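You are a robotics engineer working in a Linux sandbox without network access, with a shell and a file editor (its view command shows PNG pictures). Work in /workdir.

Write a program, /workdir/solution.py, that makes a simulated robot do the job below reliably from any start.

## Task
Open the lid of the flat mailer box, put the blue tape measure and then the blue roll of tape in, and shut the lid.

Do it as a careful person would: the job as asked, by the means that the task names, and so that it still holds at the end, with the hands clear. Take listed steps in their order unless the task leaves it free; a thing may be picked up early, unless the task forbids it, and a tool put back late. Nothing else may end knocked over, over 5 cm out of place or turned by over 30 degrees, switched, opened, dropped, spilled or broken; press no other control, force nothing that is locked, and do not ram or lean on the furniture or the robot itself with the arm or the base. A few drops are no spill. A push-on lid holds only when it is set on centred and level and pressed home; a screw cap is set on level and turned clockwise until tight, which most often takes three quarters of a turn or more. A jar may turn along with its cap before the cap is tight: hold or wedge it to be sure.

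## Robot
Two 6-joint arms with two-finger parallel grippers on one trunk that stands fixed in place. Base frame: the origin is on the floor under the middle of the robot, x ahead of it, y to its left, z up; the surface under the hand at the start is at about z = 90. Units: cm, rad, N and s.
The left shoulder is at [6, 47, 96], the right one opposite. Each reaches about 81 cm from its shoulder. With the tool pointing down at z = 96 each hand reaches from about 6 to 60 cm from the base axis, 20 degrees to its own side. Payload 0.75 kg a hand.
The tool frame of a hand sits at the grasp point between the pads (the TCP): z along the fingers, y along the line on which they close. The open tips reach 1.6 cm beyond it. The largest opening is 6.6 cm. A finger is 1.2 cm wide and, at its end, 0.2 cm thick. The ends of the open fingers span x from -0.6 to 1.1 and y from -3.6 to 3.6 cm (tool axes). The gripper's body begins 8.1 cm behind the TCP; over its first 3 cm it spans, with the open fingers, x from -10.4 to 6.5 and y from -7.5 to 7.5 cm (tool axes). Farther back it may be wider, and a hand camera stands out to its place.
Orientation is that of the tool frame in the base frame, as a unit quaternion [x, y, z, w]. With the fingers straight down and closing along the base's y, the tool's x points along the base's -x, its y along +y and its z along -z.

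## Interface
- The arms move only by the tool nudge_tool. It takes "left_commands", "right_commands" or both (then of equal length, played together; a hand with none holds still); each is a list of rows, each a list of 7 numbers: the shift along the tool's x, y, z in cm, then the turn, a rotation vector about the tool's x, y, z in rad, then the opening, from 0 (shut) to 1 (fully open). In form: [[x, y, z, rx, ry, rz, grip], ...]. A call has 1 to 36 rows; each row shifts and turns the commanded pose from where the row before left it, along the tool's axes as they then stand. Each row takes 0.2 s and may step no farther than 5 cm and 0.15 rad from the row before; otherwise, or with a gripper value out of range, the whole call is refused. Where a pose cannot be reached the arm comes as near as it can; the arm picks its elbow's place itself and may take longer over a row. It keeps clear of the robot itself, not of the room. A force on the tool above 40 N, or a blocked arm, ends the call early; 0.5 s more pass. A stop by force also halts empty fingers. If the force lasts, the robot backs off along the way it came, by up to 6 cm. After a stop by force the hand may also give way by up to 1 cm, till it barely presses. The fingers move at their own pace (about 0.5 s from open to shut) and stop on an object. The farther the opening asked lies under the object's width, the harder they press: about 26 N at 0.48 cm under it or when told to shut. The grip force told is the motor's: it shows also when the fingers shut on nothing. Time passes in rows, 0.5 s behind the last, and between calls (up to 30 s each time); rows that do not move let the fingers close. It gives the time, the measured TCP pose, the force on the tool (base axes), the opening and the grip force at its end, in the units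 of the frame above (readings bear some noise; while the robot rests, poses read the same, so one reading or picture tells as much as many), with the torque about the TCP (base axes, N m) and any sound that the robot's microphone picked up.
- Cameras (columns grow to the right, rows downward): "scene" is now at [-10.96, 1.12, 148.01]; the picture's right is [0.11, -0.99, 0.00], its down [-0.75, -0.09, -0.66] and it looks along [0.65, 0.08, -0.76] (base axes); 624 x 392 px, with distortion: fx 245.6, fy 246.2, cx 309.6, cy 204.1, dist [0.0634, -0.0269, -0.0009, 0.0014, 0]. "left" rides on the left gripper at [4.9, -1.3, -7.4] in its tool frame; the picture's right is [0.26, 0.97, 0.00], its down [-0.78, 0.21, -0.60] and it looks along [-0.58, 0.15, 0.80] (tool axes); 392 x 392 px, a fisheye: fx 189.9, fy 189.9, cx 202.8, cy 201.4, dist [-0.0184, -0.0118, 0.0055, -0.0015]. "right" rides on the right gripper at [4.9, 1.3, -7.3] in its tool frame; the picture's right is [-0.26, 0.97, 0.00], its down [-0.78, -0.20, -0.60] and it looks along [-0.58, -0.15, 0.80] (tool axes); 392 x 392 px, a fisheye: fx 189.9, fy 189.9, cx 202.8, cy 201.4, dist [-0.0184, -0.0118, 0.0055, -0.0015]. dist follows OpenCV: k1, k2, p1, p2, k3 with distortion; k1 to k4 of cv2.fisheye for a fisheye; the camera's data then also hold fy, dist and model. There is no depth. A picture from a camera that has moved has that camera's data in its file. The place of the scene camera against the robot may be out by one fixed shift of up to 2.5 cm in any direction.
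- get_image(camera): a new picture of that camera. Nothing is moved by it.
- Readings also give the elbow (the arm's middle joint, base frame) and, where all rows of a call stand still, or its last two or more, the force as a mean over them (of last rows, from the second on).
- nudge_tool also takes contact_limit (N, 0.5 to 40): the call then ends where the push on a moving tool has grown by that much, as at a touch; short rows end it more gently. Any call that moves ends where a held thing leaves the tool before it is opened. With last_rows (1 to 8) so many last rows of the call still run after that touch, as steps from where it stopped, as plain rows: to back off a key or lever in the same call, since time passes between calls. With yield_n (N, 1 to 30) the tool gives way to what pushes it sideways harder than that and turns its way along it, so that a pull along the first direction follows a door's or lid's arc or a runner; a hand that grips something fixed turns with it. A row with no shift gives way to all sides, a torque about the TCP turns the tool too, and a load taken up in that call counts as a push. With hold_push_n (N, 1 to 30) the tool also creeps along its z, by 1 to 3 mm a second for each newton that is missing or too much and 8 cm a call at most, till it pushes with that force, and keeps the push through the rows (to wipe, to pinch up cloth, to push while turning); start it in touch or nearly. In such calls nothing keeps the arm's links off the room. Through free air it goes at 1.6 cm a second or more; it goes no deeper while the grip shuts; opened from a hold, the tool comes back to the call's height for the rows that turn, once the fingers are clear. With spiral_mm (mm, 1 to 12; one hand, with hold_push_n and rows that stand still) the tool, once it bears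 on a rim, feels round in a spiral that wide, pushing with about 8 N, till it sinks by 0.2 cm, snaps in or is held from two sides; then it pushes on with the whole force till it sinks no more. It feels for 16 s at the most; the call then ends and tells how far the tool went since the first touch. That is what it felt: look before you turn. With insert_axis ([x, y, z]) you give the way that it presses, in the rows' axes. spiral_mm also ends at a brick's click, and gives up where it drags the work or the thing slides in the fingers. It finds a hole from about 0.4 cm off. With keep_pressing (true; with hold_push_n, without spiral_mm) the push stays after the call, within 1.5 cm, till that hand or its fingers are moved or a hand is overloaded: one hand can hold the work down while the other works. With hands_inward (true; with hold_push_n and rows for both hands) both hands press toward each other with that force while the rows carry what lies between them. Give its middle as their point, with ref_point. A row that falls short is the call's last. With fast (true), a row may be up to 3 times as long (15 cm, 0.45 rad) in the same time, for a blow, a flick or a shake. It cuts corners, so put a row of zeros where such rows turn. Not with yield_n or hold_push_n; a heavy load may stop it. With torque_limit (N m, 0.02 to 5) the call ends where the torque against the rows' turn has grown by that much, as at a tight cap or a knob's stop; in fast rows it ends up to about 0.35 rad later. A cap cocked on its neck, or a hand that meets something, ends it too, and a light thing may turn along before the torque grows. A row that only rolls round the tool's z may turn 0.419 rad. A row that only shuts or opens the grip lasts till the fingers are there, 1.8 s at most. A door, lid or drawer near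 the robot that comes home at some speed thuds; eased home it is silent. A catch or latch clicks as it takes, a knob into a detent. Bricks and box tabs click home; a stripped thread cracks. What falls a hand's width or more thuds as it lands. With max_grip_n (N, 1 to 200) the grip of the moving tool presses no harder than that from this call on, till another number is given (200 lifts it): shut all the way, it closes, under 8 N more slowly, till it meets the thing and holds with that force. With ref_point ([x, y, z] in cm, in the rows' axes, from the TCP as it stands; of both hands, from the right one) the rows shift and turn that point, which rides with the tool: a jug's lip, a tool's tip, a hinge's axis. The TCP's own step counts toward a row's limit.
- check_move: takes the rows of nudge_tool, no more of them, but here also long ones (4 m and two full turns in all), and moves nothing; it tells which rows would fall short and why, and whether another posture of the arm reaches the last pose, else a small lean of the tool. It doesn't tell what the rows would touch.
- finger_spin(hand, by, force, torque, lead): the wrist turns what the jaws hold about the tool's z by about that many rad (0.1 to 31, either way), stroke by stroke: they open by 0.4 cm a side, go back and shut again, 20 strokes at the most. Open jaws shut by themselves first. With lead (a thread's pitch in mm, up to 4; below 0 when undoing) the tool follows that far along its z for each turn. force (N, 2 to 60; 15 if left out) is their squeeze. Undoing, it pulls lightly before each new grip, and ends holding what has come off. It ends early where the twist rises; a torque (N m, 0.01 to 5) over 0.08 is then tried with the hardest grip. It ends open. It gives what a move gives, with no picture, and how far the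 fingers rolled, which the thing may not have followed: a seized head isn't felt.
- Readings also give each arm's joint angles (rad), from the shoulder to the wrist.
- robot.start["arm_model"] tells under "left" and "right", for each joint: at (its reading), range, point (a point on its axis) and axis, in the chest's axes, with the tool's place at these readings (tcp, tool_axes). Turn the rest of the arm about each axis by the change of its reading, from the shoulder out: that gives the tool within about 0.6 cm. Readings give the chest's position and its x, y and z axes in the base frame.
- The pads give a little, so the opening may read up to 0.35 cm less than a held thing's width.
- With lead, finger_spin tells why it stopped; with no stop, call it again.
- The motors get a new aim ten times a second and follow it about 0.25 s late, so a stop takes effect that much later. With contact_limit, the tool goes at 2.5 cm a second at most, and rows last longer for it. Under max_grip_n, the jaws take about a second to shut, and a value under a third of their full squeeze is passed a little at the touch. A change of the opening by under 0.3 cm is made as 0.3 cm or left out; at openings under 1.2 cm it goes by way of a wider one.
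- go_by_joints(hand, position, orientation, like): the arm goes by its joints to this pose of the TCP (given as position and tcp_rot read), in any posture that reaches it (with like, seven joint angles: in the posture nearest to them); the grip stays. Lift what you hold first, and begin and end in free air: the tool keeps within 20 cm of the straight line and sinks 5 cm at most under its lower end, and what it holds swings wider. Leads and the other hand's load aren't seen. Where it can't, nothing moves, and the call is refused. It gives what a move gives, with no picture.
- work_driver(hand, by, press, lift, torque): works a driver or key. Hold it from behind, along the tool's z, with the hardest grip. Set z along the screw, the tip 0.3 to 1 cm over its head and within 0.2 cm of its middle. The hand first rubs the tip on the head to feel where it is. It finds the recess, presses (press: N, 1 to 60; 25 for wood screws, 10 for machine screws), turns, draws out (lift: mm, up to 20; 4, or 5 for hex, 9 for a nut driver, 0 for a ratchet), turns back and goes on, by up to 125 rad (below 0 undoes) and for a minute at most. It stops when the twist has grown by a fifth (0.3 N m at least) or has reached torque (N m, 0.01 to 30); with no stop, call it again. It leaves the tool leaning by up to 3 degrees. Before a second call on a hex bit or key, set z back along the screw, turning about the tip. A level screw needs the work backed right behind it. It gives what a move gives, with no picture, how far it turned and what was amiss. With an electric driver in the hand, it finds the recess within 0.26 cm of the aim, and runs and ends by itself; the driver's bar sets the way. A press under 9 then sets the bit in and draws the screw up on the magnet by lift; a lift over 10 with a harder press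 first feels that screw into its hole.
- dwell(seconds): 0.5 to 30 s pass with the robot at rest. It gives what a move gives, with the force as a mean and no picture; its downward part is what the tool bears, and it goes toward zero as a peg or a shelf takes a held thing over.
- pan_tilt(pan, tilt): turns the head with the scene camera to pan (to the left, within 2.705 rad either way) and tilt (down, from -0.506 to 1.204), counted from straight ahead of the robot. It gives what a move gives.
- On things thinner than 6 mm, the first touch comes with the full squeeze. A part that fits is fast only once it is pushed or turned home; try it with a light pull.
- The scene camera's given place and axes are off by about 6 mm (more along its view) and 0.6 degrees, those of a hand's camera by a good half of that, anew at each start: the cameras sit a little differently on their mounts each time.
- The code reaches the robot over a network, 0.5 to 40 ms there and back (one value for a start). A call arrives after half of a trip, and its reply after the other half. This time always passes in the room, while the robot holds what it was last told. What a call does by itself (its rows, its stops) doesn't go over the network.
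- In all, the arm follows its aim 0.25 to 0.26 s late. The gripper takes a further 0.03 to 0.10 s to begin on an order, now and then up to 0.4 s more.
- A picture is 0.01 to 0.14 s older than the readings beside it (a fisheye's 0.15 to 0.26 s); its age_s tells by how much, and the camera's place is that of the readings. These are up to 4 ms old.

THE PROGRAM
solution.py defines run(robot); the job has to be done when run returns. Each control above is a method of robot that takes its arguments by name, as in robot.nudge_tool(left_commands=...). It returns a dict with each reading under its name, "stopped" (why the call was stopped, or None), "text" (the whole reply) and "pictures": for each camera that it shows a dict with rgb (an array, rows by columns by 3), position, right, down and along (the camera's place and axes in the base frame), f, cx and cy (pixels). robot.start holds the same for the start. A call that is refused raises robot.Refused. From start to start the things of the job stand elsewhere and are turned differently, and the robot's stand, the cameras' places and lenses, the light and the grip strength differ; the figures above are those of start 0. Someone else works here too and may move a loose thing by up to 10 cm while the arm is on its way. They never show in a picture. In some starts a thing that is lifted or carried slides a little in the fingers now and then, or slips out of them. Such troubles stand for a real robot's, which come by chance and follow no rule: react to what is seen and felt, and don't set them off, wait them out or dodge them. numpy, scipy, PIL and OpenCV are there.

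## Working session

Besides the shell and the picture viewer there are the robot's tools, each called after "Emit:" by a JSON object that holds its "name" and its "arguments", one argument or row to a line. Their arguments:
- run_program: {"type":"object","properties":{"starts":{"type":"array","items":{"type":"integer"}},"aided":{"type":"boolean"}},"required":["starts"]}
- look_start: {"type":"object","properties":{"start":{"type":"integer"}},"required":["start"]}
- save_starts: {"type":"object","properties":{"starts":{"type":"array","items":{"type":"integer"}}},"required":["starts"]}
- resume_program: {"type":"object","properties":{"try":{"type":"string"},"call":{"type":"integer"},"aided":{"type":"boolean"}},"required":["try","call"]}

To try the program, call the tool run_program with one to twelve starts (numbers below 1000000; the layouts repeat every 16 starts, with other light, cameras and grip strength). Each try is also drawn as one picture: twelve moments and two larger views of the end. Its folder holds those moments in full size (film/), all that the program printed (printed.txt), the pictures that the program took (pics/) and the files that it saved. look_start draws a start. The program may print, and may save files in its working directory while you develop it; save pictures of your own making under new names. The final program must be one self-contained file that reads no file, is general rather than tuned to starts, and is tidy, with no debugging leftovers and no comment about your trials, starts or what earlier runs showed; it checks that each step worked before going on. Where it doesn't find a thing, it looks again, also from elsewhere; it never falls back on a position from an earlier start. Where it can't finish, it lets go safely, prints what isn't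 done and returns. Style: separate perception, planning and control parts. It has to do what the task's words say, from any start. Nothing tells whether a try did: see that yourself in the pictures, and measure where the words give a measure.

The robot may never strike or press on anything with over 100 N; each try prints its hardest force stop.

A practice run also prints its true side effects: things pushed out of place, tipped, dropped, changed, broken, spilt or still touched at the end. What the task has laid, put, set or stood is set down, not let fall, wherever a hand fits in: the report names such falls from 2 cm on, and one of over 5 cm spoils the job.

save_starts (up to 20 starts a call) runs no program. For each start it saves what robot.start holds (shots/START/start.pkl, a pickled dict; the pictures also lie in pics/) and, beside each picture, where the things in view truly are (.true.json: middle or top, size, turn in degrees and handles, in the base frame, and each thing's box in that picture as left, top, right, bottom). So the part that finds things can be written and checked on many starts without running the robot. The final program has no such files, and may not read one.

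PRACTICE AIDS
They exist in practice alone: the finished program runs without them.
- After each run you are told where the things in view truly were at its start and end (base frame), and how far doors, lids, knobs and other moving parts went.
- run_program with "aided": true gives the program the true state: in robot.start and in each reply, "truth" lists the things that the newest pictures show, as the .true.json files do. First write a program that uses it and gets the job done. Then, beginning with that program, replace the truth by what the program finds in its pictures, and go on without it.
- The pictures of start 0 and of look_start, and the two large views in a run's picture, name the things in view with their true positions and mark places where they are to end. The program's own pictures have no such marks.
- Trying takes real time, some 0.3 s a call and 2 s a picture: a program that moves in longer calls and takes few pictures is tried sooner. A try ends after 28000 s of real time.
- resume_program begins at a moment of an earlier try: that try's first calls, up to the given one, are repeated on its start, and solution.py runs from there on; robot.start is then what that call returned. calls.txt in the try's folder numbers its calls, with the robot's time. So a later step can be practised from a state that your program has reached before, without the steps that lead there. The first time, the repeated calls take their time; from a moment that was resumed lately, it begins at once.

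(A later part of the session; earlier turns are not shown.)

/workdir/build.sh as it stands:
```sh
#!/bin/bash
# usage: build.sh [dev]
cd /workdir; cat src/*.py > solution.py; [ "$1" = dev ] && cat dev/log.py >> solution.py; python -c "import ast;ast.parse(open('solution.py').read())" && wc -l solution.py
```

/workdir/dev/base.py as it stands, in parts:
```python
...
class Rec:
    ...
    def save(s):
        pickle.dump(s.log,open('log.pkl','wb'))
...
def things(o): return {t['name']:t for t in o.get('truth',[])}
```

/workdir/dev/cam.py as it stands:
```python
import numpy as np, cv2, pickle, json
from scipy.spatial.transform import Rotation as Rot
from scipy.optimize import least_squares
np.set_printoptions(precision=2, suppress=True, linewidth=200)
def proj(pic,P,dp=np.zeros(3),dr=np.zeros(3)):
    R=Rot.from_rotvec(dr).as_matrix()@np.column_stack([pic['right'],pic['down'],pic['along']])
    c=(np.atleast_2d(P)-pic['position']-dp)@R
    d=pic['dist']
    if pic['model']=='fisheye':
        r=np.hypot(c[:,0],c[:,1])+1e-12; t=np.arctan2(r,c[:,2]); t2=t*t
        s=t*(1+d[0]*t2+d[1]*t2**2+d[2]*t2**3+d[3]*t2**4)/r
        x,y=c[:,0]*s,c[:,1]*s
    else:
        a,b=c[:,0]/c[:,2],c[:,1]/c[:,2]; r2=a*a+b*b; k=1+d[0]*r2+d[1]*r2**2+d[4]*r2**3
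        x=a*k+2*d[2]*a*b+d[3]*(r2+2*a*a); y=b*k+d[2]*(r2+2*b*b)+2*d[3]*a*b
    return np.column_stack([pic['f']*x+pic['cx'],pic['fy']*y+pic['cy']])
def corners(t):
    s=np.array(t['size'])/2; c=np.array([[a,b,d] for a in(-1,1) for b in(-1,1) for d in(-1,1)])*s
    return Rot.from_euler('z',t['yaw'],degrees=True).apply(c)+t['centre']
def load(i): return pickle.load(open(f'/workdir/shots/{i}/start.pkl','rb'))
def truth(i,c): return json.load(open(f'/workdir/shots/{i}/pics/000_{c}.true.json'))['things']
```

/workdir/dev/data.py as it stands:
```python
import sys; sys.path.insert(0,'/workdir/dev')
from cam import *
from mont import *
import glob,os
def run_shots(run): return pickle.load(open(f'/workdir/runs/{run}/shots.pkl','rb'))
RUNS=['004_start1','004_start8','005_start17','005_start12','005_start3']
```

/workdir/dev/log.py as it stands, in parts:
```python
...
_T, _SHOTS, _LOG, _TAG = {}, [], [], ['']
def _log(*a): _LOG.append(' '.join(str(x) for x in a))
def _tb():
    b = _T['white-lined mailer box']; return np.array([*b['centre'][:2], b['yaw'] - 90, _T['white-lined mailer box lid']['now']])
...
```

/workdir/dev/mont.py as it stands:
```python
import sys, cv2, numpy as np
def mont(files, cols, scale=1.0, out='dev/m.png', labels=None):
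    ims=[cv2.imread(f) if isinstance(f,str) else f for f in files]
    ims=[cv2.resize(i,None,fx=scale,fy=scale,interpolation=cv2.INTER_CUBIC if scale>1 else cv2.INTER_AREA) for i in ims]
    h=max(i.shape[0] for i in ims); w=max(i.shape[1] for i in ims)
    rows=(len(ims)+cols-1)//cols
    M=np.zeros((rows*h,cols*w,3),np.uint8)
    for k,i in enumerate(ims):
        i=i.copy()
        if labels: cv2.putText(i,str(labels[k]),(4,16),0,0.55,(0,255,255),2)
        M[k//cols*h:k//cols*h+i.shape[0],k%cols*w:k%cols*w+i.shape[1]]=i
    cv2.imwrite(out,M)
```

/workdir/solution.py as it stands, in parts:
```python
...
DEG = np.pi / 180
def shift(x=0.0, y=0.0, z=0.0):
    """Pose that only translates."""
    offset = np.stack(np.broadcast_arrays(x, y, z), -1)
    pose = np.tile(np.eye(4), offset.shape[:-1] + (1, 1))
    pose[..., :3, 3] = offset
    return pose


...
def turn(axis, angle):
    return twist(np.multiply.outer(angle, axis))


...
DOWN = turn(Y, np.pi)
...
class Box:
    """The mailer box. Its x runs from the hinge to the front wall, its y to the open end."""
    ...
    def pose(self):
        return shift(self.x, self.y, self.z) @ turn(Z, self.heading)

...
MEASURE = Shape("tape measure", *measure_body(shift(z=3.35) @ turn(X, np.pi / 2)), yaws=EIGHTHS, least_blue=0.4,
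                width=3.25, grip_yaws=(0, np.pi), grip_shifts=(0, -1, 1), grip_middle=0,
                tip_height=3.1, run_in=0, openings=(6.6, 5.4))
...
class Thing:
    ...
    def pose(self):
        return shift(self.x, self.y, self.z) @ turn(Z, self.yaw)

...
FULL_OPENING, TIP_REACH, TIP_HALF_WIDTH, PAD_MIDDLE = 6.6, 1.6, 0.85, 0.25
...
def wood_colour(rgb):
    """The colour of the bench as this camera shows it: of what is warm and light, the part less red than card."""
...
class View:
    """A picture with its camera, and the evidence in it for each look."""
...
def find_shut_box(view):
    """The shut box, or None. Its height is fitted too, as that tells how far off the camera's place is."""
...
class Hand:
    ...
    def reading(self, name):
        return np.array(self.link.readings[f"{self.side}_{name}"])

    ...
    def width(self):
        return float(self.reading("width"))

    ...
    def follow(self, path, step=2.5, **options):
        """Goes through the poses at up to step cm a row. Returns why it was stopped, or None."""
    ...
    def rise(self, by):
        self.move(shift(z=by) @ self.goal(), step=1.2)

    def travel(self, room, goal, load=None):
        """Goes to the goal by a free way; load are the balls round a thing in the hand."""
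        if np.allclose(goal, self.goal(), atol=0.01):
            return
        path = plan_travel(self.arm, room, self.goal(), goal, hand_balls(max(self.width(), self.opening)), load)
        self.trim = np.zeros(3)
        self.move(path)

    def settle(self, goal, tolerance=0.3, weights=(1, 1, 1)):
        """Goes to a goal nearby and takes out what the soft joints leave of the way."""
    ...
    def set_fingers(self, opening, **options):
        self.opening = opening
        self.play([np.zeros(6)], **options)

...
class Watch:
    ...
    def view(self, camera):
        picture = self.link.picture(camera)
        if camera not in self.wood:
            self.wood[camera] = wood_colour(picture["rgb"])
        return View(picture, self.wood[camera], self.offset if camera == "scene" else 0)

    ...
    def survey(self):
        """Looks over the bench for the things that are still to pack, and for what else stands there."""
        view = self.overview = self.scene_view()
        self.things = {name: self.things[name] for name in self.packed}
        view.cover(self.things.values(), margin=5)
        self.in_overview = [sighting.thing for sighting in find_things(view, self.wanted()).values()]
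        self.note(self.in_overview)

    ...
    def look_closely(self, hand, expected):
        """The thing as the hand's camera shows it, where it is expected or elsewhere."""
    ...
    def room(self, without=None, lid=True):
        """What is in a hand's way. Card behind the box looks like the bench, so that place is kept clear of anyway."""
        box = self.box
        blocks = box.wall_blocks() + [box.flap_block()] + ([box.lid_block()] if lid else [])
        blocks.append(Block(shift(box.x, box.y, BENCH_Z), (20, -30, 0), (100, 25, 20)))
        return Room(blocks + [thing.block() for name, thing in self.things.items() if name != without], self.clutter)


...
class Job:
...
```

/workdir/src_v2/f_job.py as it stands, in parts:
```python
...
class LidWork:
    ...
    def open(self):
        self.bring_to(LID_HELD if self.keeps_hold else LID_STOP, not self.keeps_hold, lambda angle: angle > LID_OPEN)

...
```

```bash
cd /workdir/dev && cat crop.py log.py sum.py; cat grip_overlay.py | head -60; cat mishap.py; cat resume.py mkresume.sh
```

```text
"""crop.py RUN x0 y0 x1 y1 zoom name..."""
import sys,cv2,numpy as np
from data import mont
run=sys.argv[1]; x0,y0,x1,y1=map(int,sys.argv[2:6]); z=float(sys.argv[6]); ims=[]
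for n in sys.argv[7:]:
    import glob
    f=glob.glob(f'/workdir/runs/{run}/pics/{n}_*.png')[0]
    ims.append(cv2.resize(np.clip((cv2.imread(f)[y0:y1,x0:x1]/255.)**0.7*255,0,255).astype(np.uint8),None,fx=z,fy=z,interpolation=cv2.INTER_CUBIC))
mont(ims,3,1.0,'/workdir/dev/m0.png',sys.argv[7:])


# ---------------- development logging ----------------
import pickle, time, traceback
np.set_printoptions(precision=1, suppress=True, linewidth=200)
_T, _SHOTS, _LOG, _TAG = {}, [], [], ['']
def _log(*a): _LOG.append(' '.join(str(x) for x in a))
def _tb():
    b = _T['white-lined mailer box']; return np.array([*b['centre'][:2], b['yaw'] - 90, _T['white-lined mailer box lid']['now']])
def _tt(name): return _T.get({'tape measure': 'tape measure', 'roll of tape': 'insulating tape roll'}[name])
_call = Link.call
def call(self, control, **a):
    r = _call(self, control, **a); self.n = getattr(self, 'n', 0) + 1
    for t in r.get('truth', []): _T[t['name']] = t
    if control == 'get_image':
        cam = a['camera']
        _SHOTS.append(dict(tag=_TAG[0], n=self.n, cam=cam, pic=r['pictures'][cam], truth=dict(_T), seen=[t['name'] for t in r.get('truth', [])], offset=_W[0].offset.copy(), box=_W[0].box and vars(_W[0].box).copy(),
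            things={k: (SHAPES.index(v.shape), v.x, v.y, v.yaw, v.z) for k, v in _W[0].things.items()}, packed=set(_W[0].packed),
            readings={k: v for k, v in self.readings.items() if k not in ('pictures', 'truth', 'text', 'arm_model')}))
    if r.get('stopped'): _log('  #%d STOP' % self.n, r['stopped'][:330], a.get('contact_limit', ''))
    return r
Link.call = call
_W = []
_init = Watch.__init__
def init(self, *a): _init(self, *a); _W.append(self)
Watch.__init__ = init
def _wrap(cls, name, after):
    f = getattr(cls, name)
    def g(self, *a, **k):
        _TAG[0] = name
        r = f(self, *a, **k); after(self, a, r); return r
    setattr(cls, name, g)
def _boxline(w):
    b = w.box; e = np.array([b.x, b.y, b.heading / DEG, b.lid / DEG]); s = str(e)
    if _T:
        d = e - _tb(); d[2] = (d[2] + 180) % 360 - 180; s += ' err %s' % d
    return s
def _thingline(t):
    s = '%s%s %s' % (t.shape.name[:4], 'L' if t.shape is MEASURE_LYING else '', np.array([t.x, t.y, t.z, t.yaw / DEG]))
    u = _tt(t.shape.name) if _T else None
    if u: s += ' err %s' % np.array([t.x - u['centre'][0], t.y - u['centre'][1], t.z - u['foot_top_z'][0], 0 if t.shape is ROLL else (t.yaw / DEG - u['yaw'] + 90) % 180 - 90])
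    return s
def _n(): return '#%d s%d' % (_W[0].link.n, len(_SHOTS) - 1)
_wrap(Watch, 'find_box', lambda w, a, r: _log(_n(), 'find_box', _boxline(w), 'offset', w.offset))
_wrap(Watch, 'calibrate', lambda w, a, r: _log(_n(), 'calibrate', r, _boxline(w), 'offset', w.offset))
_wrap(Watch, 'follow_box', lambda w, a, r: _log(_n(), 'box', _boxline(w)))
_wrap(Watch, 'survey', lambda w, a, r: _log(_n(), 'survey', *[_thingline(t) for t in w.in_overview]))
_wrap(Watch, 'look_round', lambda w, a, r: _log(_n(), 'round', *[_thingline(t) for t in w.things.values()]))
_wrap(Watch, 'look_closely', lambda w, a, r: _log(_n(), 'close', _thingline(r), 'hand', origin(a[0].pose())))
_wrap(Hand, 'lower', lambda h, a, r: _log(_n(), 'lower', r, origin(h.pose()) - origin(a[0]), h.reading('force')))
_wrap(Hand, 'touch_down', lambda h, a, r: _log(_n(), 'touch_down', origin(h.pose()) - origin(a[0]), 'aim', origin(h.goal()) - origin(a[0]), h.reading('force')))
_wrap(Hand, 'set_fingers', lambda h, a, r: _log(_n(), 'fingers', a[0], h.width(), 'at', origin(h.pose()), 'lean %.0f' % (np.arccos(-h.pose()[2, 2]) / DEG)))
_wrap(LidWork, 'fork', lambda l, a, r: _log(_n(), 'forked', l.hand.side, l.swing.flip, *(l.swing.stands / (1, DEG, DEG)).T.round().astype(int)))
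_run = run
def run(robot):
    t0 = time.process_time()
    try: _run(robot)
    finally:
        open('log.txt', 'w').write('\n'.join(_LOG) + '\ncpu %.0f\n' % (time.process_time() - t0))
        pickle.dump(dict(start=robot.start, shots=_SHOTS), open('shots.pkl', 'wb'))
"""Compact view of run logs: worst box errors, and all other lines."""
import sys,glob,re,numpy as np
full='-f' in sys.argv
for d in sorted(sum([glob.glob(f'/workdir/runs/{a}*') for a in sys.argv[1:] if a!='-f'],[])):
    print('==',d.split('/')[-1]); errs=[]; lids=[]
    try: L=open(d+'/log.txt').read().split('\n')
    except FileNotFoundError: continue
    for l in L:
        m=re.match(r'#\d+ s\d+ box \[(.*?)\](?: err \[(.*)\])?',l)
        if m:
            lids.append(int(float(m[1].split()[3])))
            if m[2]: errs.append([float(x) for x in m[2].split()])
        elif full or re.search('STOP|calib|touch_down|fingers 0|round|lower False|cpu',l): print(re.sub(r'\s+',' ',l))
        elif 'close' in l:
            m=re.search(r'err \[(.*?)\]',l)
            if m:
                e=np.abs([float(x) for x in m[1].split()])
                if e[:3].max()>0.85 or e[3]>9: print('BIG',re.sub(r'\s+',' ',l))
    print('lids',*lids, '| worst box err',np.abs(errs).max(0) if errs else '')
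import sys,glob; sys.path.insert(0,'dev')
from mont import *
from cam import *
L=pickle.load(open('runs/003_start8/log.pkl','rb'))
def boxes(w):
    B=[((-2.3,2.6),(-7.5,7.5),(-12,-8.1)),((-10.4,-5),(-2.2,2.2),(-13.5,-8.1)),((3.5,6.5),(-2.5,0),(-9.5,-6.5)),((-3,3),(-3,3),(-20,-12))]
    out=[np.array([[x,y,z] for x in a for y in b for z in c]) for a,b,c in B]
    for s in(-1,1):
        secs=[(1.6,-0.6,1.1,0,0.3),(-5,-2.5,2.8,0.5,2.6),(-8.1,-2.5,2.8,0.3,2.6)]
        for a,b in zip(secs,secs[1:]):
            out.append(np.array([[c[1+i],s*(w/2+c[3+j]),c[0]] for i in(0,1) for j in(0,1) for c in(a,b)]))
    return out
E_=[(i,j) for i in range(8) for j in range(i) if bin(i^j).count('1')==1]
ims=[]
for n,k,o in L:
    if 'left_position' in o: last=o
    if n=='get_image' and k['camera']=='scene' and last['left_position'][2]>120:
        p=o['pictures']['scene']; P=np.array(last['left_position']); R=Rot.from_quat(last['left_tcp_rot']).as_matrix()
        u=proj(p,P+[0,9,0])[0].astype(int)
        im=np.pad(p['rgb'],((100,100),(100,100),(0,0)))[u[1]+10:u[1]+180,u[0]+10:u[0]+190,::-1]
        im=cv2.resize((255*(im/255.)**0.6).astype(np.uint8),None,fx=3,fy=3,interpolation=cv2.INTER_CUBIC)
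        for b in boxes(last['left_width']):
            q=((proj(p,b@R.T+P,dp=np.array(eval(sys.argv[1])))-u+90)*3).astype(int)
            for i,j in E_: cv2.line(im,tuple(q[i]),tuple(q[j]),(0,255,0),1)
        ims.append(im)
mont([ims[i] for i in (1,3,4,5,7,8)],3,1,'dev/m0.png')

# ---------------- deliberate mishaps (practice only) ----------------
import os
_MODE = int(os.getcwd().split('start')[-1]) // 16
_done = set()
_sd = Packing.set_down
def set_down(self, shape, grip, place):
    hand = self.hand
    if shape.name not in _done:
        _done.add(shape.name)
        if _MODE % 2 == 0 and shape is MEASURE:
            hand.rise(2.5); foot = hand.goal() @ np.linalg.inv(grip.in_thing)
            ways = [foot @ shift(z=1.5) @ turn(X, s * np.linspace(0, 42, 7) * DEG) @ shift(z=-1.5) @ grip.in_thing for s in (-1, 1)]
            hand.move(min(ways, key=lambda w: self.watch.room(without=shape.name).cost(hand.arm, w, hand_balls(6.6)).max()))
            hand.set_fingers(6.6); hand.rise(8); _log('MISHAP tipped'); raise Trouble('tipped on purpose')
        if _MODE % 2 == 1:
            goal = place @ grip.in_thing; hand.rise(2.5)
            hand.travel(self.watch.room(without=shape.name), shift(z=8) @ goal, load_balls(shape, grip.in_thing))
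            hand.set_fingers(6.6); _log('MISHAP dropped'); raise Trouble('dropped on purpose')
    return _sd(self, shape, grip, place)
Packing.set_down = set_down

# ---------------- resuming with an open lid (practice only) ----------------
import os
def resumed_job(robot):
    n = int(os.getcwd().split('start')[-1])
    first = pickle.load(open(f'/workdir/shots/{n}/start.pkl', 'rb'))
    now = dict(first); now.update(robot.dwell(seconds=0.5)); robot.start = first
    job = Job(robot); link = job.watch.link; link.readings.update(now)
    for h in (job.left, job.right): h.aim = h.pose(); h.opening = min(h.width() + 0.05, 6.6)
    w = job.watch; w.wood = {c: wood_colour(first['pictures'][c]['rgb']) for c in ('scene',)}
    for t in json.load(open(f'/workdir/shots/{n}/pics/000_scene.true.json'))['things']: _T[t['name']] = t
    b = find_shut_box(View(first['pictures']['scene'], w.wood['scene'])); tb = _tb(); w.offset = np.array([tb[0] - b.x, tb[1] - b.y, 90 - b.z])
    w.view('scene'); tb = _tb(); w.box = Box(tb[0], tb[1], tb[2] * DEG, tb[3] * DEG); w.survey()
    return job
import json
_grasp = Packing.grasp
def grasp(self, thing, grip):
    self.watch.view('left'); _log(_n(), 'before', _tt(thing.shape.name))
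    try: _grasp(self, thing, grip)
    finally: self.watch.view('left'); _log(_n(), 'after', _tt(thing.shape.name), origin(self.hand.pose()) - origin(thing.pose() @ grip.in_thing))
Packing.grasp = grasp
def _run(robot):
    job = resumed_job(robot); job.packing.withdraw()
    try: job.packing.pack(MEASURE.name)
    except Trouble as t: print(t)
cd /workdir; ./build.sh dev; cat dev/resume.py $1 >> solution.py; sed -i 's/for _ in range(8):/for _ in range(3):/' solution.py
```

```bash
cd /workdir/dev && python - <<'E'
from PIL import Image, ImageDraw
import glob
fs=sorted(glob.glob('../runs/027_start308/pics/*_left.png'))[1:]
W=5
im=Image.new('RGB',(392*W,392*((len(fs)+W-1)//W)))
for i,f in enumerate(fs):
    a=Image.open(f).convert('RGB'); ImageDraw.Draw(a).text((2,2),f.split('/')[-1],fill=(255,255,0))
    im.paste(a,(392*(i%W),392*(i//W)))
im.save('m0.png'); print(im.size)
E
```

```text
(1960, 1960)
```

View /workdir/dev/m0.png

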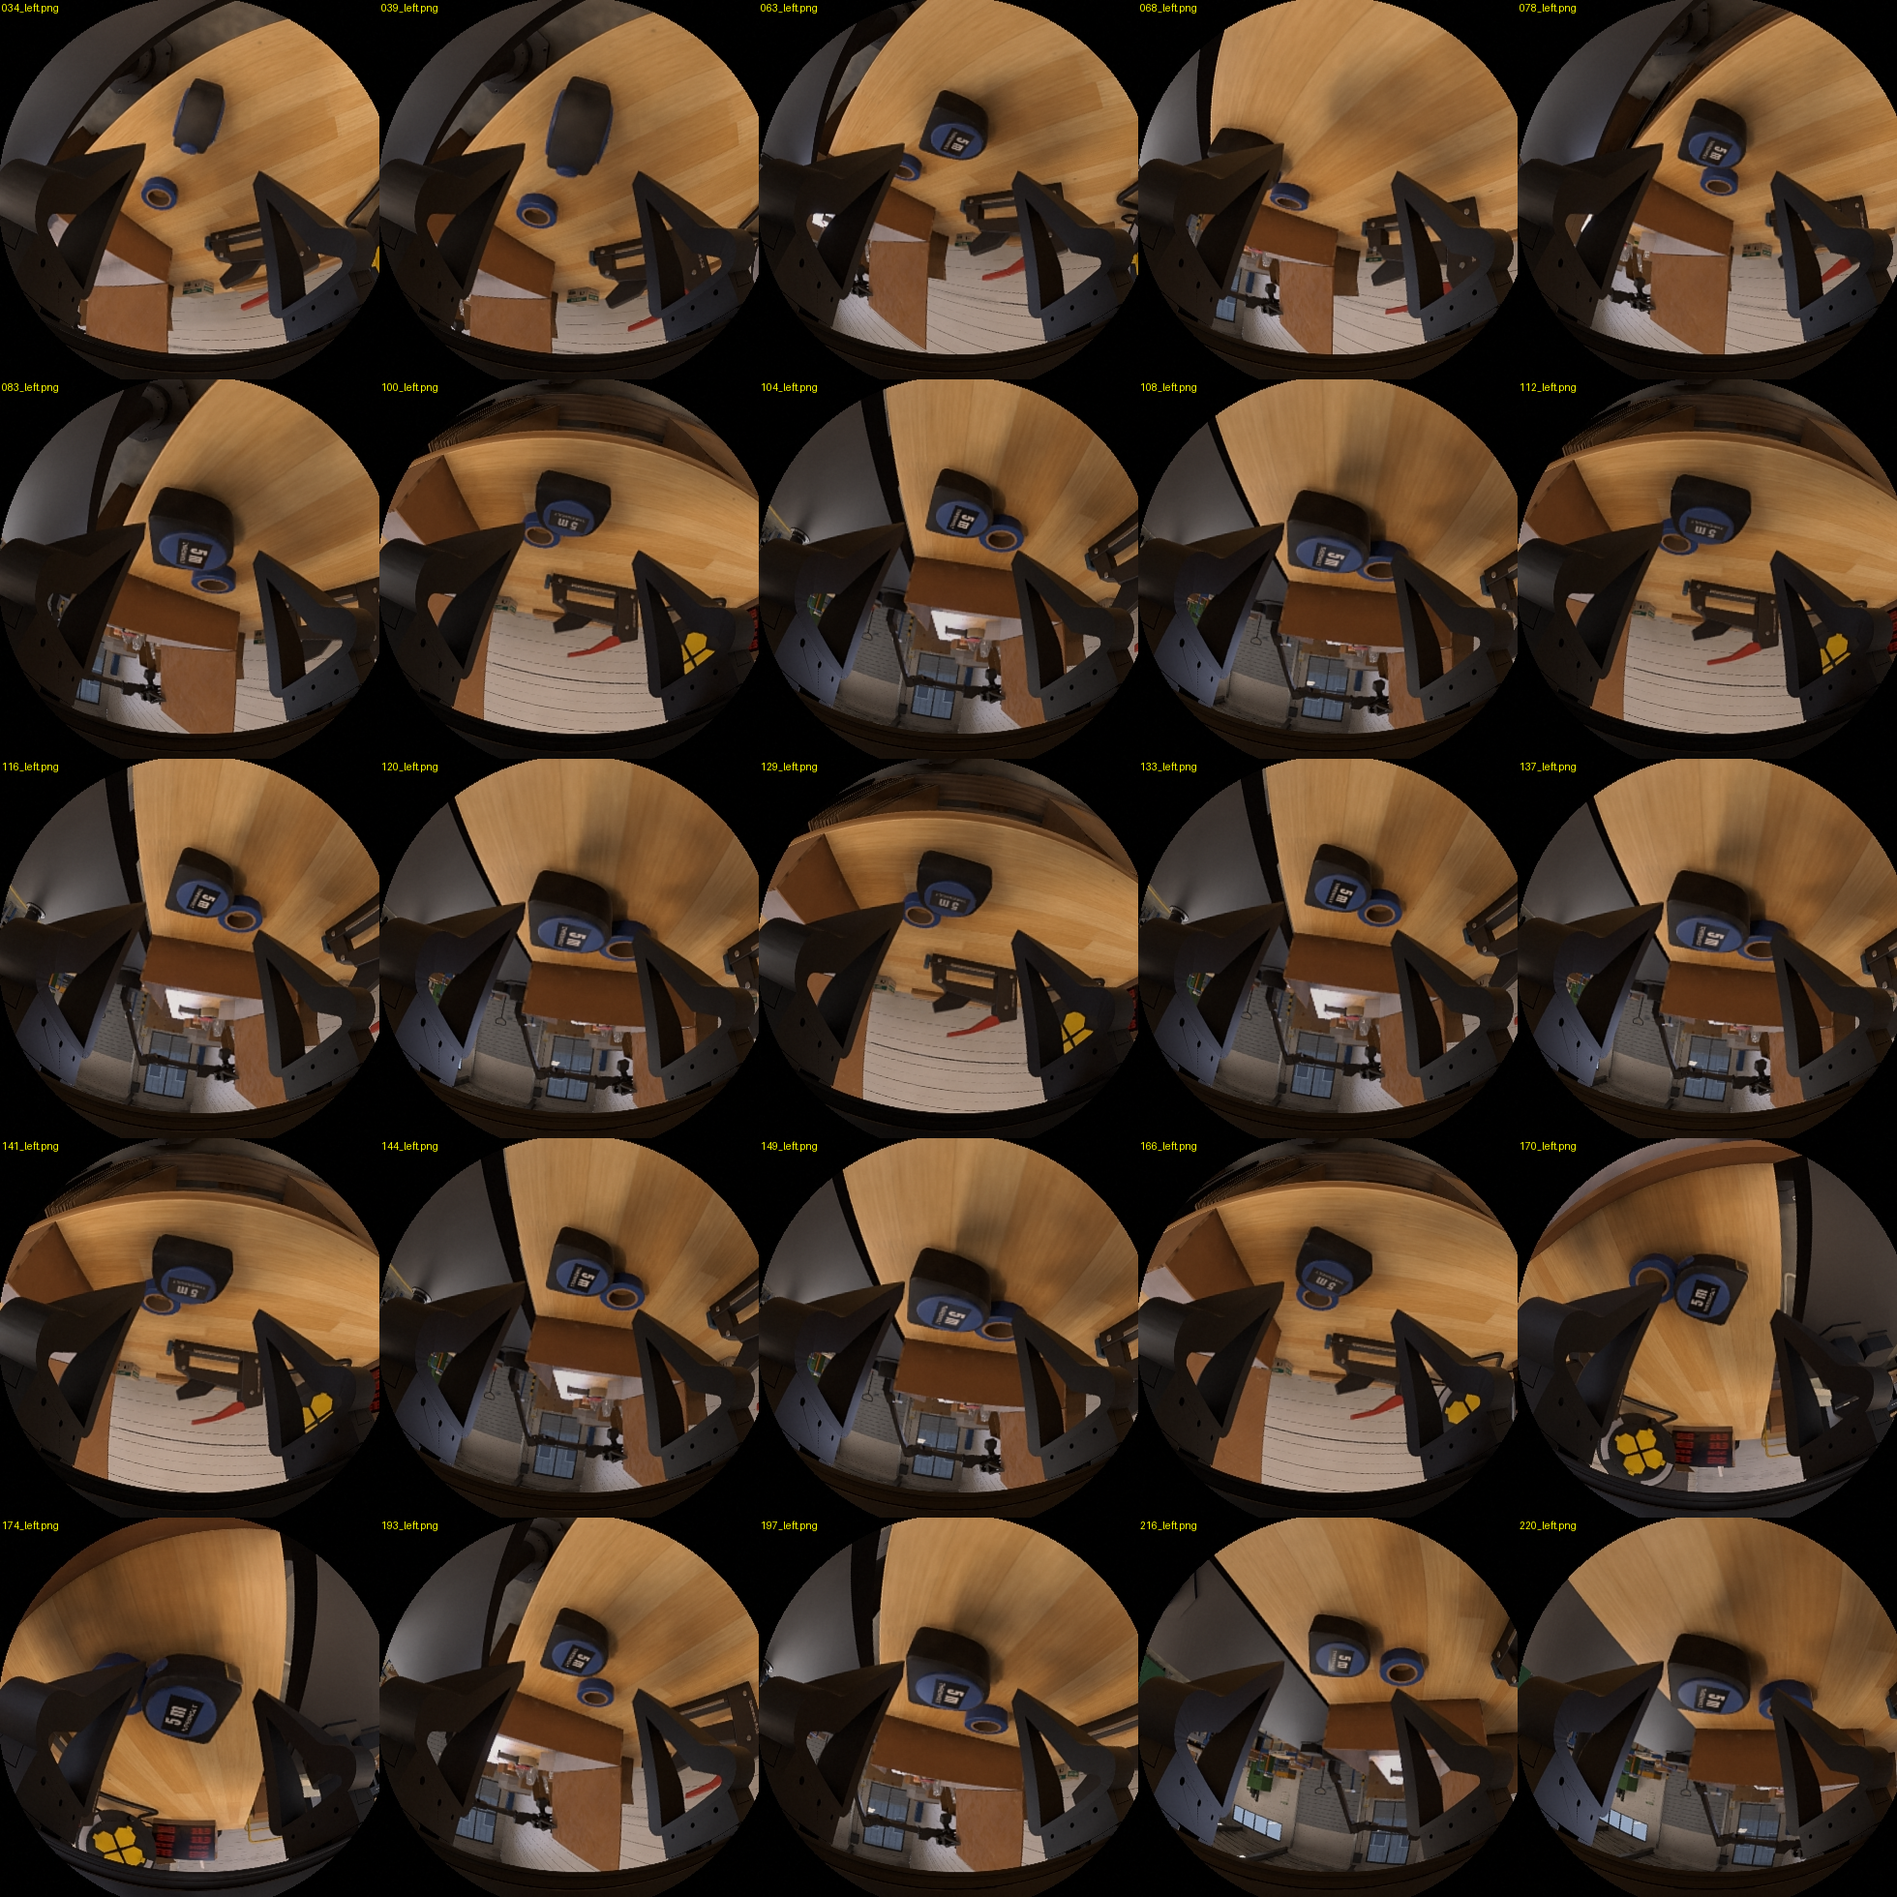

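```bash
cd /workdir/dev && python - <<'E'
import cv2,numpy as np
from data import mont
ims=[]
for n,(x,y) in [('039',(205,130)),('083',(198,158)),('174',(200,190)),('108',(198,155)),('220',(198,160)),('166',(200,130))]:
    a=cv2.imread(f'../runs/027_start308/pics/{n}_left.png')[y-65:y+65,x-65:x+65]
    ims.append(cv2.resize(np.clip((a/255.)**0.5*255,0,255).astype(np.uint8),None,fx=4,fy=4,interpolation=cv2.INTER_CUBIC))
mont(ims,3,1.0,'m0.png')
E
cd /workdir; grep -l "tapeL" runs/*/log.txt | tr '\n' ' '; echo; grep -c "left the tool" runs/0[12]*/printed.txt | grep -v ":0" | tr '\n' ' '; ls runs | wc -l; python - <<'E'
import json
for t in json.load(open('/workdir/shots/0/pics/000_scene.true.json'))['things']:
    if t['name'] in('tape measure','insulating tape roll'): print(t)
E
```

```text
runs/009_start12/log.txt runs/009_start8/log.txt runs/015_start12/log.txt runs/016_start37/log.txt 
runs/011_start14/printed.txt:2 runs/013_start14/printed.txt:1 runs/015_start12/printed.txt:1 runs/018_start66/printed.txt:1 runs/018_start72/printed.txt:1 runs/019_start89/printed.txt:1 runs/020_start89/printed.txt:1 runs/020_start95/printed.txt:1 runs/021_start92/printed.txt:1 runs/024_start217/printed.txt:1 runs/027_start308/printed.txt:2 93
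{'name': 'tape measure', 'centre': [39.1, 37.8, 93.3], 'size': [7.2, 3.2, 6.7], 'yaw': -23.0, 'tilt': 1, 'foot_top_z': [90.0, 96.7], 'box': [196, 175, 224, 204]}
{'name': 'insulating tape roll', 'centre': [34.7, 22.1, 90.9], 'size': [5.8, 5.0, 1.9], 'yaw': -128.0, 'tilt': 0, 'foot_top_z': [90.0, 91.9], 'box': [247, 200, 267, 218]}
```

View /workdir/dev/m0.png

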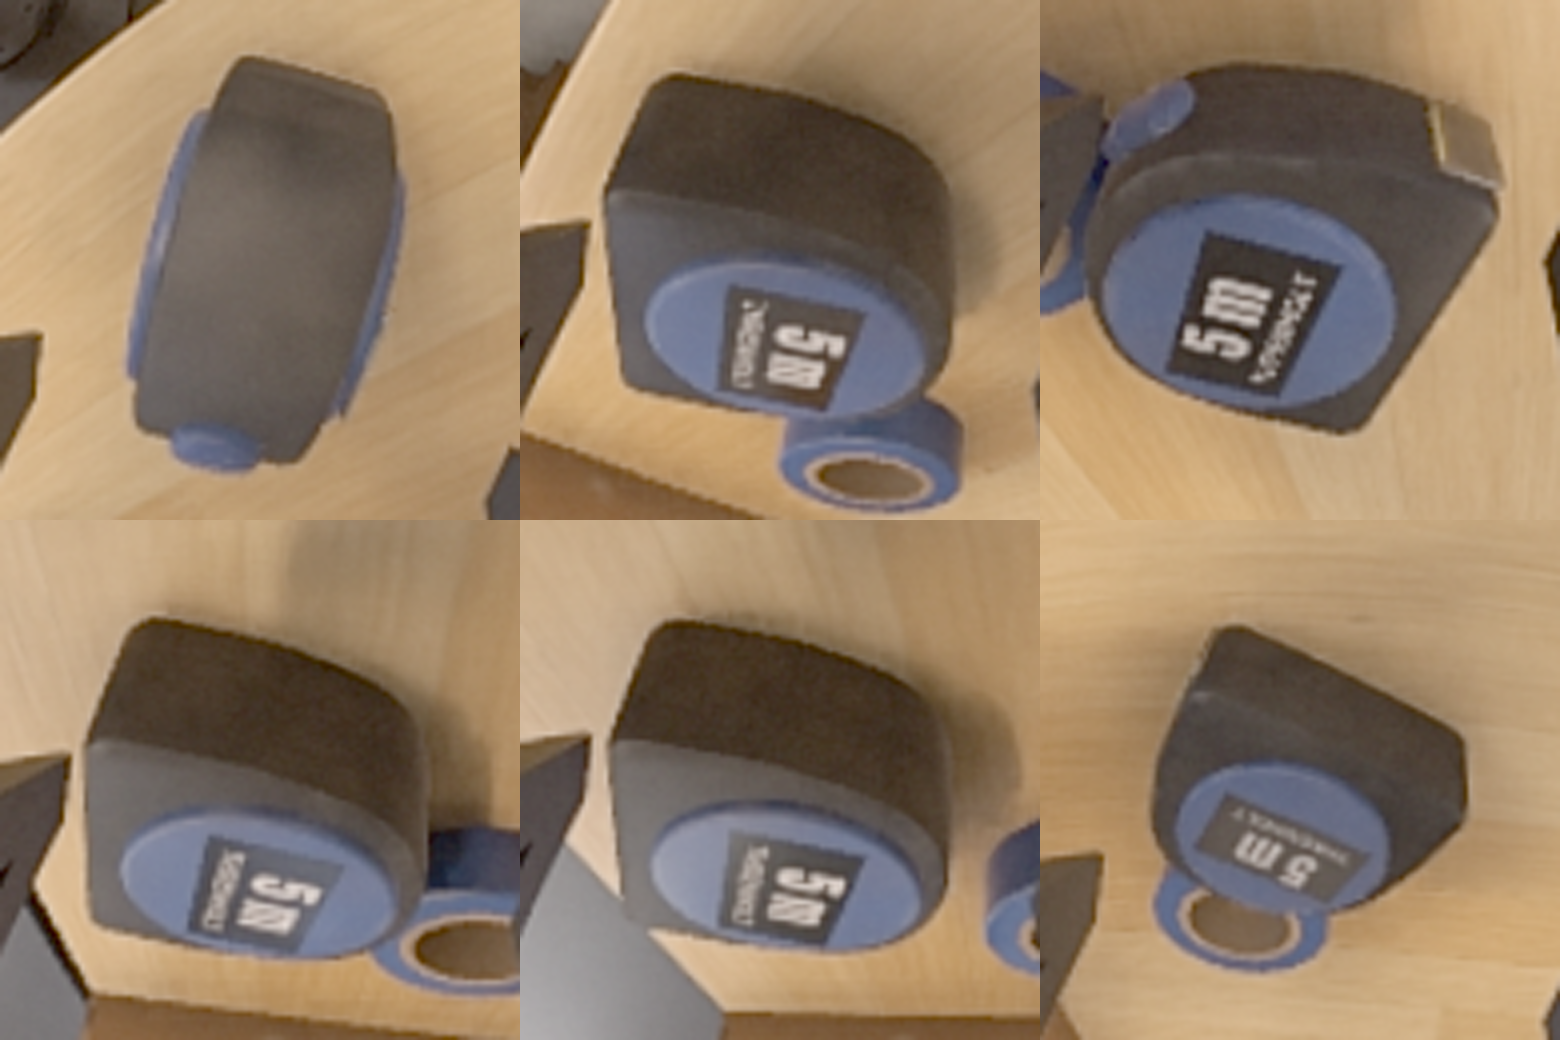

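Emit:
{"name": "save_starts", "arguments": {
  "starts": [308]
}}

```text
shots/308: start.pkl, pics/000_scene.true.json, pics/000_right.true.json, pics/000_left.true.json
```

```bash
cd /workdir && cp -r src src_v3 && cat > dev/rbase.py <<'E'

# ---------------- resuming with an open lid (practice only) ----------------
import os, json
def resumed_job(robot):
    n = int(os.getcwd().split('start')[-1].split('_')[0].split('/')[0])
    first = pickle.load(open(f'/workdir/shots/{n}/start.pkl', 'rb'))
    now = dict(first); now.update(robot.dwell(seconds=0.5)); robot.start = first
    job = Job(robot); link = job.watch.link; link.readings.update(now)
    for h in (job.left, job.right): h.aim = h.pose(); h.opening = min(h.width() + 0.05, 6.6)
    w = job.watch; w.wood = {c: wood_colour(first['pictures'][c]['rgb']) for c in ('scene',)}
    for t in json.load(open(f'/workdir/shots/{n}/pics/000_scene.true.json'))['things']: _T[t['name']] = t
    b = find_shut_box(View(first['pictures']['scene'], w.wood['scene'])); tb = _tb(); w.offset = np.array([tb[0] - b.x, tb[1] - b.y, 90 - b.z])
    w.view('scene'); tb = _tb(); w.box = Box(tb[0], tb[1], tb[2] * DEG, tb[3] * DEG); w.survey()
    return job
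def tm():
    t = _T['tape measure']; return '%s yaw %s tilt %s z %s' % (t['centre'], t['yaw'], t['tilt'], t['foot_top_z'])
E
cat > dev/x1.py <<'E'
def _run(robot):
    job = resumed_job(robot); w, h = job.watch, job.left
    _log(tm(), _T['tape measure'])
    th = w.things[MEASURE.name]
    for k, (yaw, op) in enumerate([(-40, 6.1), (-40, 6.4), (-85, 6.1), (0, 6.1)]):
        h.opening = op
        top = lambda t, z: shift(t.x, t.y, t.z + z + TIP_REACH) @ turn(Z, yaw * DEG) @ DOWN @ shift(-PAD_MIDDLE)
        h.travel(w.room(), top(th, 9)); th = w.look_closely(h, th)
        h.settle(top(th, 5)); th = w.look_closely(h, th)
        h.settle(top(th, 4.5), 0.2)
        for z in (3.6, 3.2, 2.8, 2.4, 2.0):
            h.follow(top(th, z), step=0.4); _log('  z', z, h.pose()[2, 3] - th.z - TIP_REACH, h.reading('force'))
        w.view('left'); _log('down', tm())
        h.set_fingers(0, max_grip_n=22); w.view('left'); _log('shut', tm())
        why = h.follow(top(th, 6), step=0.6); w.view('left'); _log('lifted', why, h.width(), tm())
        if not why: h.follow(top(th, 2.8), step=0.6)
        h.set_fingers(6.6); h.rise(6)
E
./build.sh dev; cat dev/rbase.py dev/x1.py >> solution.py
```

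```text
1654 solution.py
```

Emit:
{"name": "resume_program", "arguments": {
  "try": "027_start308",
  "call": 47,
  "aided": true
}}

```text
start 308: the program ran to its end; ended at 259 s after 91 calls; force stops 1, the hardest at 41 N; side effects: none; picture: runs/029_start308/film.png
truly, at the start (base frame, cm): white-lined mailer box lid middle [39.0, -13.3, 99.0], turned to -0.0 degrees (shut 0.0, open 150.0); tape measure middle [29.8, 31.4, 93.3], turned -51.0 degrees; white-lined mailer box middle [39.0, -13.3, 94.4], turned -90.0 degrees; insulating tape roll middle [37.4, 18.8, 90.9], turned 80.0 degrees; cable reel fourth socket flap middle [56.8, 59.4, 106.4], turned to 0.0 degrees (shut 0.0, open 95.0); white-lined mailer box end flap middle [50.6, -36.5, 94.6], turned to 43.0 degrees (shut 0.0, open 120.0); cable reel first socket flap middle [60.4, 55.3, 109.6], turned to 0.0 degrees (shut 0.0, open 95.0); staple gun lever middle [54.8, 30.6, 103.2], turned to -0.0 degrees (shut 0.0, open 22.0); cable reel third socket flap middle [58.8, 57.0, 100.9], turned to -0.0 degrees (shut 0.0, open 95.0); cable reel second socket flap middle [62.5, 53.0, 104.1], turned to -0.0 degrees (shut 0.0, open 95.0); staple gun middle [54.5, 28.6, 96.1], turned -99.0 degrees; tape gun middle [42.6, -74.9, 93.3], turned -86.0 degrees; tape gun tape roll middle [49.8, -68.8, 92.8], turned to 0.1 degrees (shut 0.0, open 360.0); order box long front flap middle [60.4, -25.0, 104.6], turned to 108.0 degrees (shut 0.0, open 190.0); cable reel drum middle [65.4, 61.3, 105.2], turned to 0.0 degrees (shut 0.0, open 360.0); tape gun middle [63.8, -53.6, 93.3], turned -112.0 degrees
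truly, at the end (base frame, cm): white-lined mailer box lid middle [55.9, -13.1, 113.3], turned to 98.8 degrees (shut 0.0, open 150.0); tape measure middle [32.4, 27.2, 91.6], turned -51.0 degrees; white-lined mailer box middle [39.2, -13.2, 94.4], turned -90.0 degrees; insulating tape roll middle [37.4, 18.8, 90.9], turned 80.0 degrees; order box long front flap middle [60.4, -25.0, 104.6], turned to 108.0 degrees (shut 0.0, open 190.0); order box short right flap middle [70.0, -37.7, 104.2], turned to 102.0 degrees (shut 0.0, open 190.0); staple gun magazine slider middle [52.9, 18.4, 91.6], slid to 0.0 (shut 0.0, open 9.0); staple gun middle [54.5, 28.6, 96.1], turned -99.0 degrees; staple gun lever middle [54.8, 30.6, 103.2], turned to -0.0 degrees (shut 0.0, open 22.0); order box long back flap middle [79.6, -25.0, 104.6], turned to 108.0 degrees (shut 0.0, open 190.0); order box short left flap middle [70.0, -12.3, 104.2], turned to 102.0 degrees (shut 0.0, open 190.0); white-lined mailer box end flap middle [51.0, -36.4, 94.6], turned to 43.0 degrees (shut 0.0, open 120.0); order box middle [70.0, -25.0, 95.3], turned -90.0 degrees; tape gun middle [63.8, -53.6, 93.3], turned -112.0 degrees; tape gun tape roll middle [72.9, -51.3, 92.8], turned to 0.1 degrees (shut 0.0, open 360.0); tape gun pressure roller middle [65.3, -60.4, 93.6], turned to -0.0 degrees (shut 0.0, open 360.0)
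truly, parts that move: white-lined mailer box lid turns from 0 (shut) to 150 (open) degrees: -0 at the start, -0 to 98.8 on the way, 98.8 at the end; cable reel fourth socket flap turns from 0 (shut) to 95 (open) degrees: 0 at the start, 0 to 0 on the way, 0 at the end; white-lined mailer box end flap turns from 0 (shut) to 120 (open) degrees: 43 at the start, 43 to 43 on the way, 43 at the end; cable reel first socket flap turns from 0 (shut) to 95 (open) degrees: 0 at the start, 0 to 0 on the way, 0 at the end; staple gun lever turns from 0 (shut) to 22 (open) degrees: -0 at the start, -0 to -0 on the way, -0 at the end; cable reel third socket flap turns from 0 (shut) to 95 (open) degrees: -0 at the start, -0 to -0 on the way, -0 at the end; cable reel second socket flap turns from 0 (shut) to 95 (open) degrees: -0 at the start, -0 to -0 on the way, -0 at the end; tape gun tape roll turns from 0 (shut) to 360 (open) degrees: 0.1 at the start, 0.1 to 0.1 on the way, 0.1 at the end
```

```bash
cd /workdir && ls runs | tail -3; cat runs/029_start308/log.txt | sed 's/  */ /g'; grep -n "stopped\|STOP" runs/029_start308/log.txt | head
```

```text
027_start310
027_start311
029_start308
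#2 s1 survey tapeL [ 37.1 32.4 90. -58.6] err [0.8 0.5 0. 7.4] roll [38. 19. 90. 0.] err [0.6 0.2 0. 0. ]
[36.3, 31.9, 91.6] yaw -66.0 tilt 90 z [90.0, 93.2] {'name': 'tape measure', 'centre': [36.3, 31.9, 91.6], 'size': [7.2, 3.2, 6.7], 'yaw': -66.0, 'tilt': 90, 'foot_top_z': [90.0, 93.2]}
#5 s2 close tapeL [ 36.7 32.2 89.5 -66. ] err [ 0.4 0.3 -0.5 0. ] hand [ 37.1 32.3 101.3]
#9 s3 close tapeL [ 30.2 25.4 89.4 -65.5] err [ 0. -0. -0.6 -0.5] hand [36.8 32. 96.2]
 z 3.6 4.438743846247158 [ 7.7 -7.2 4.2]
 z 3.2 4.2687438462471565 [ 5.8 -6.1 5.2]
 z 2.8 3.97874384624715 [ 4.9 -4.8 5.9]
 z 2.4 3.768743846247156 [ 1.9 -2.3 7.9]
 z 2.0 3.74874384624716 [ 6. -5.8 16.1]
down [28.0, 22.7, 91.6] yaw -68.0 tilt 90 z [90.0, 93.2]
#20 s4 fingers 0 0.0 at [30.8 25. 94.8] lean 1
shut [28.5, 23.1, 91.6] yaw -64.0 tilt 90 z [90.0, 93.2]
lifted None 0.0 [28.4, 23.1, 91.6] yaw -63.0 tilt 90 z [90.0, 93.2]
#25 s6 fingers 6.6 6.6 at [30.6 25.1 95.3] lean 1
#29 s7 close tapeL [ 28.6 23.2 89.6 -62.7] err [ 0.2 0.1 -0.4 0.3] hand [30.3 25.2 99.6]
#33 s8 close tapeL [ 28.7 23.2 89.6 -62.4] err [ 0.3 0.1 -0.4 0.6] hand [28.8 22.9 96.2]
 z 3.6 3.633769095612331 [ 2.1 -1.3 7.5]
 z 3.2 3.4837690956123253 [ 3.5 -2.7 17.2]
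 z 2.8 3.4837690956123253 [ 4.5 -2.6 21.7]
 z 2.4 3.453769095612324 [ 3.7 -2.4 30.8]
 z 2.0 3.453769095612324 [ 3.2 -2.4 37. ]
down [28.6, 22.9, 91.6] yaw -64.0 tilt 90 z [90.0, 93.2]
#41 s9 fingers 0 6.1 at [29.1 22.6 94.7] lean 3
shut [28.7, 22.8, 91.6] yaw -64.0 tilt 90 z [90.0, 93.2]
lifted None 0.55 [28.0, 22.7, 91.6] yaw -63.0 tilt 90 z [90.0, 93.2]
#46 s11 fingers 6.6 6.55 at [28.8 22.8 94.8] lean 1
#50 s12 close tapeL [ 30.6 24.9 89.6 -59.9] err [ 0.6 -0.1 -0.4 1.1] hand [28.4 23.1 99.6]
#54 s13 close tapeL [ 30.4 24.9 89.6 -61.7] err [ 0.4 -0.1 -0.4 -0.7] hand [30.6 24.7 96.3]
 z 3.6 3.658192687682637 [ 1.5 -1.7 6.7]
 z 3.2 3.5281926876826417 [ 4.6 -3.5 21.3]
 z 2.8 3.538192687682647 [ 3.8 -3.7 27.1]
 z 2.4 3.5181926876826366 [ 2.6 -1.1 35.7]
 #61 STOP stopped in row 2 (left hand): the force on the tool passed its limit at 41 N (the readings are from after the stop); the commanded pose is now the measured one 
 z 2.0 3.568192687682648 [-3.4 2.6 -0.6]
down [30.1, 25.0, 91.6] yaw -62.0 tilt 90 z [90.0, 93.2]
#63 s14 fingers 0 0.0 at [30.6 24.6 94.8] lean 2
shut [29.5, 24.9, 91.6] yaw -62.0 tilt 90 z [90.0, 93.2]
lifted None 0.0 [29.5, 24.9, 91.6] yaw -62.0 tilt 90 z [90.0, 93.2]
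#68 s16 fingers 6.6 6.58 at [30.5 24.5 94.8] lean 1
#72 s17 close tapeL [ 32.8 25.4 89.5 -62.7] err [ 0.2 0.1 -0.5 1.3] hand [30.8 24.8 99.9]
#76 s18 close tapeL [ 32.7 25.4 89.6 -62.5] err [ 0.1 0.1 -0.4 1.5] hand [33.1 25.4 96.2]
 z 3.6 3.7791783969852815 [ 1.5 -1.2 7.6]
 z 3.2 3.5091783969852712 [ 3.4 -2.5 15.1]
 z 2.8 3.449178396985283 [ 5.9 -4.5 21.3]
 z 2.4 3.429178396985273 [ 4.6 -3.1 26.8]
 z 2.0 3.419178396985282 [ 4.4 -1.2 34. ]
down [32.8, 25.0, 91.6] yaw -64.0 tilt 90 z [90.0, 93.2]
#84 s19 fingers 0 5.92 at [33.4 25.3 94.7] lean 3
shut [32.8, 24.9, 91.6] yaw -64.0 tilt 90 z [90.0, 93.2]
lifted None 0.9 [32.2, 24.7, 91.6] yaw -56.0 tilt 90 z [90.0, 93.2]
#89 s21 fingers 6.6 6.58 at [33.1 25.3 94.8] lean 1
cpu 49
33:  #61 STOP stopped in row 2 (left hand): the force on the tool passed its limit at 41 N (the readings are from after the stop); the commanded pose is now the measured one 
```

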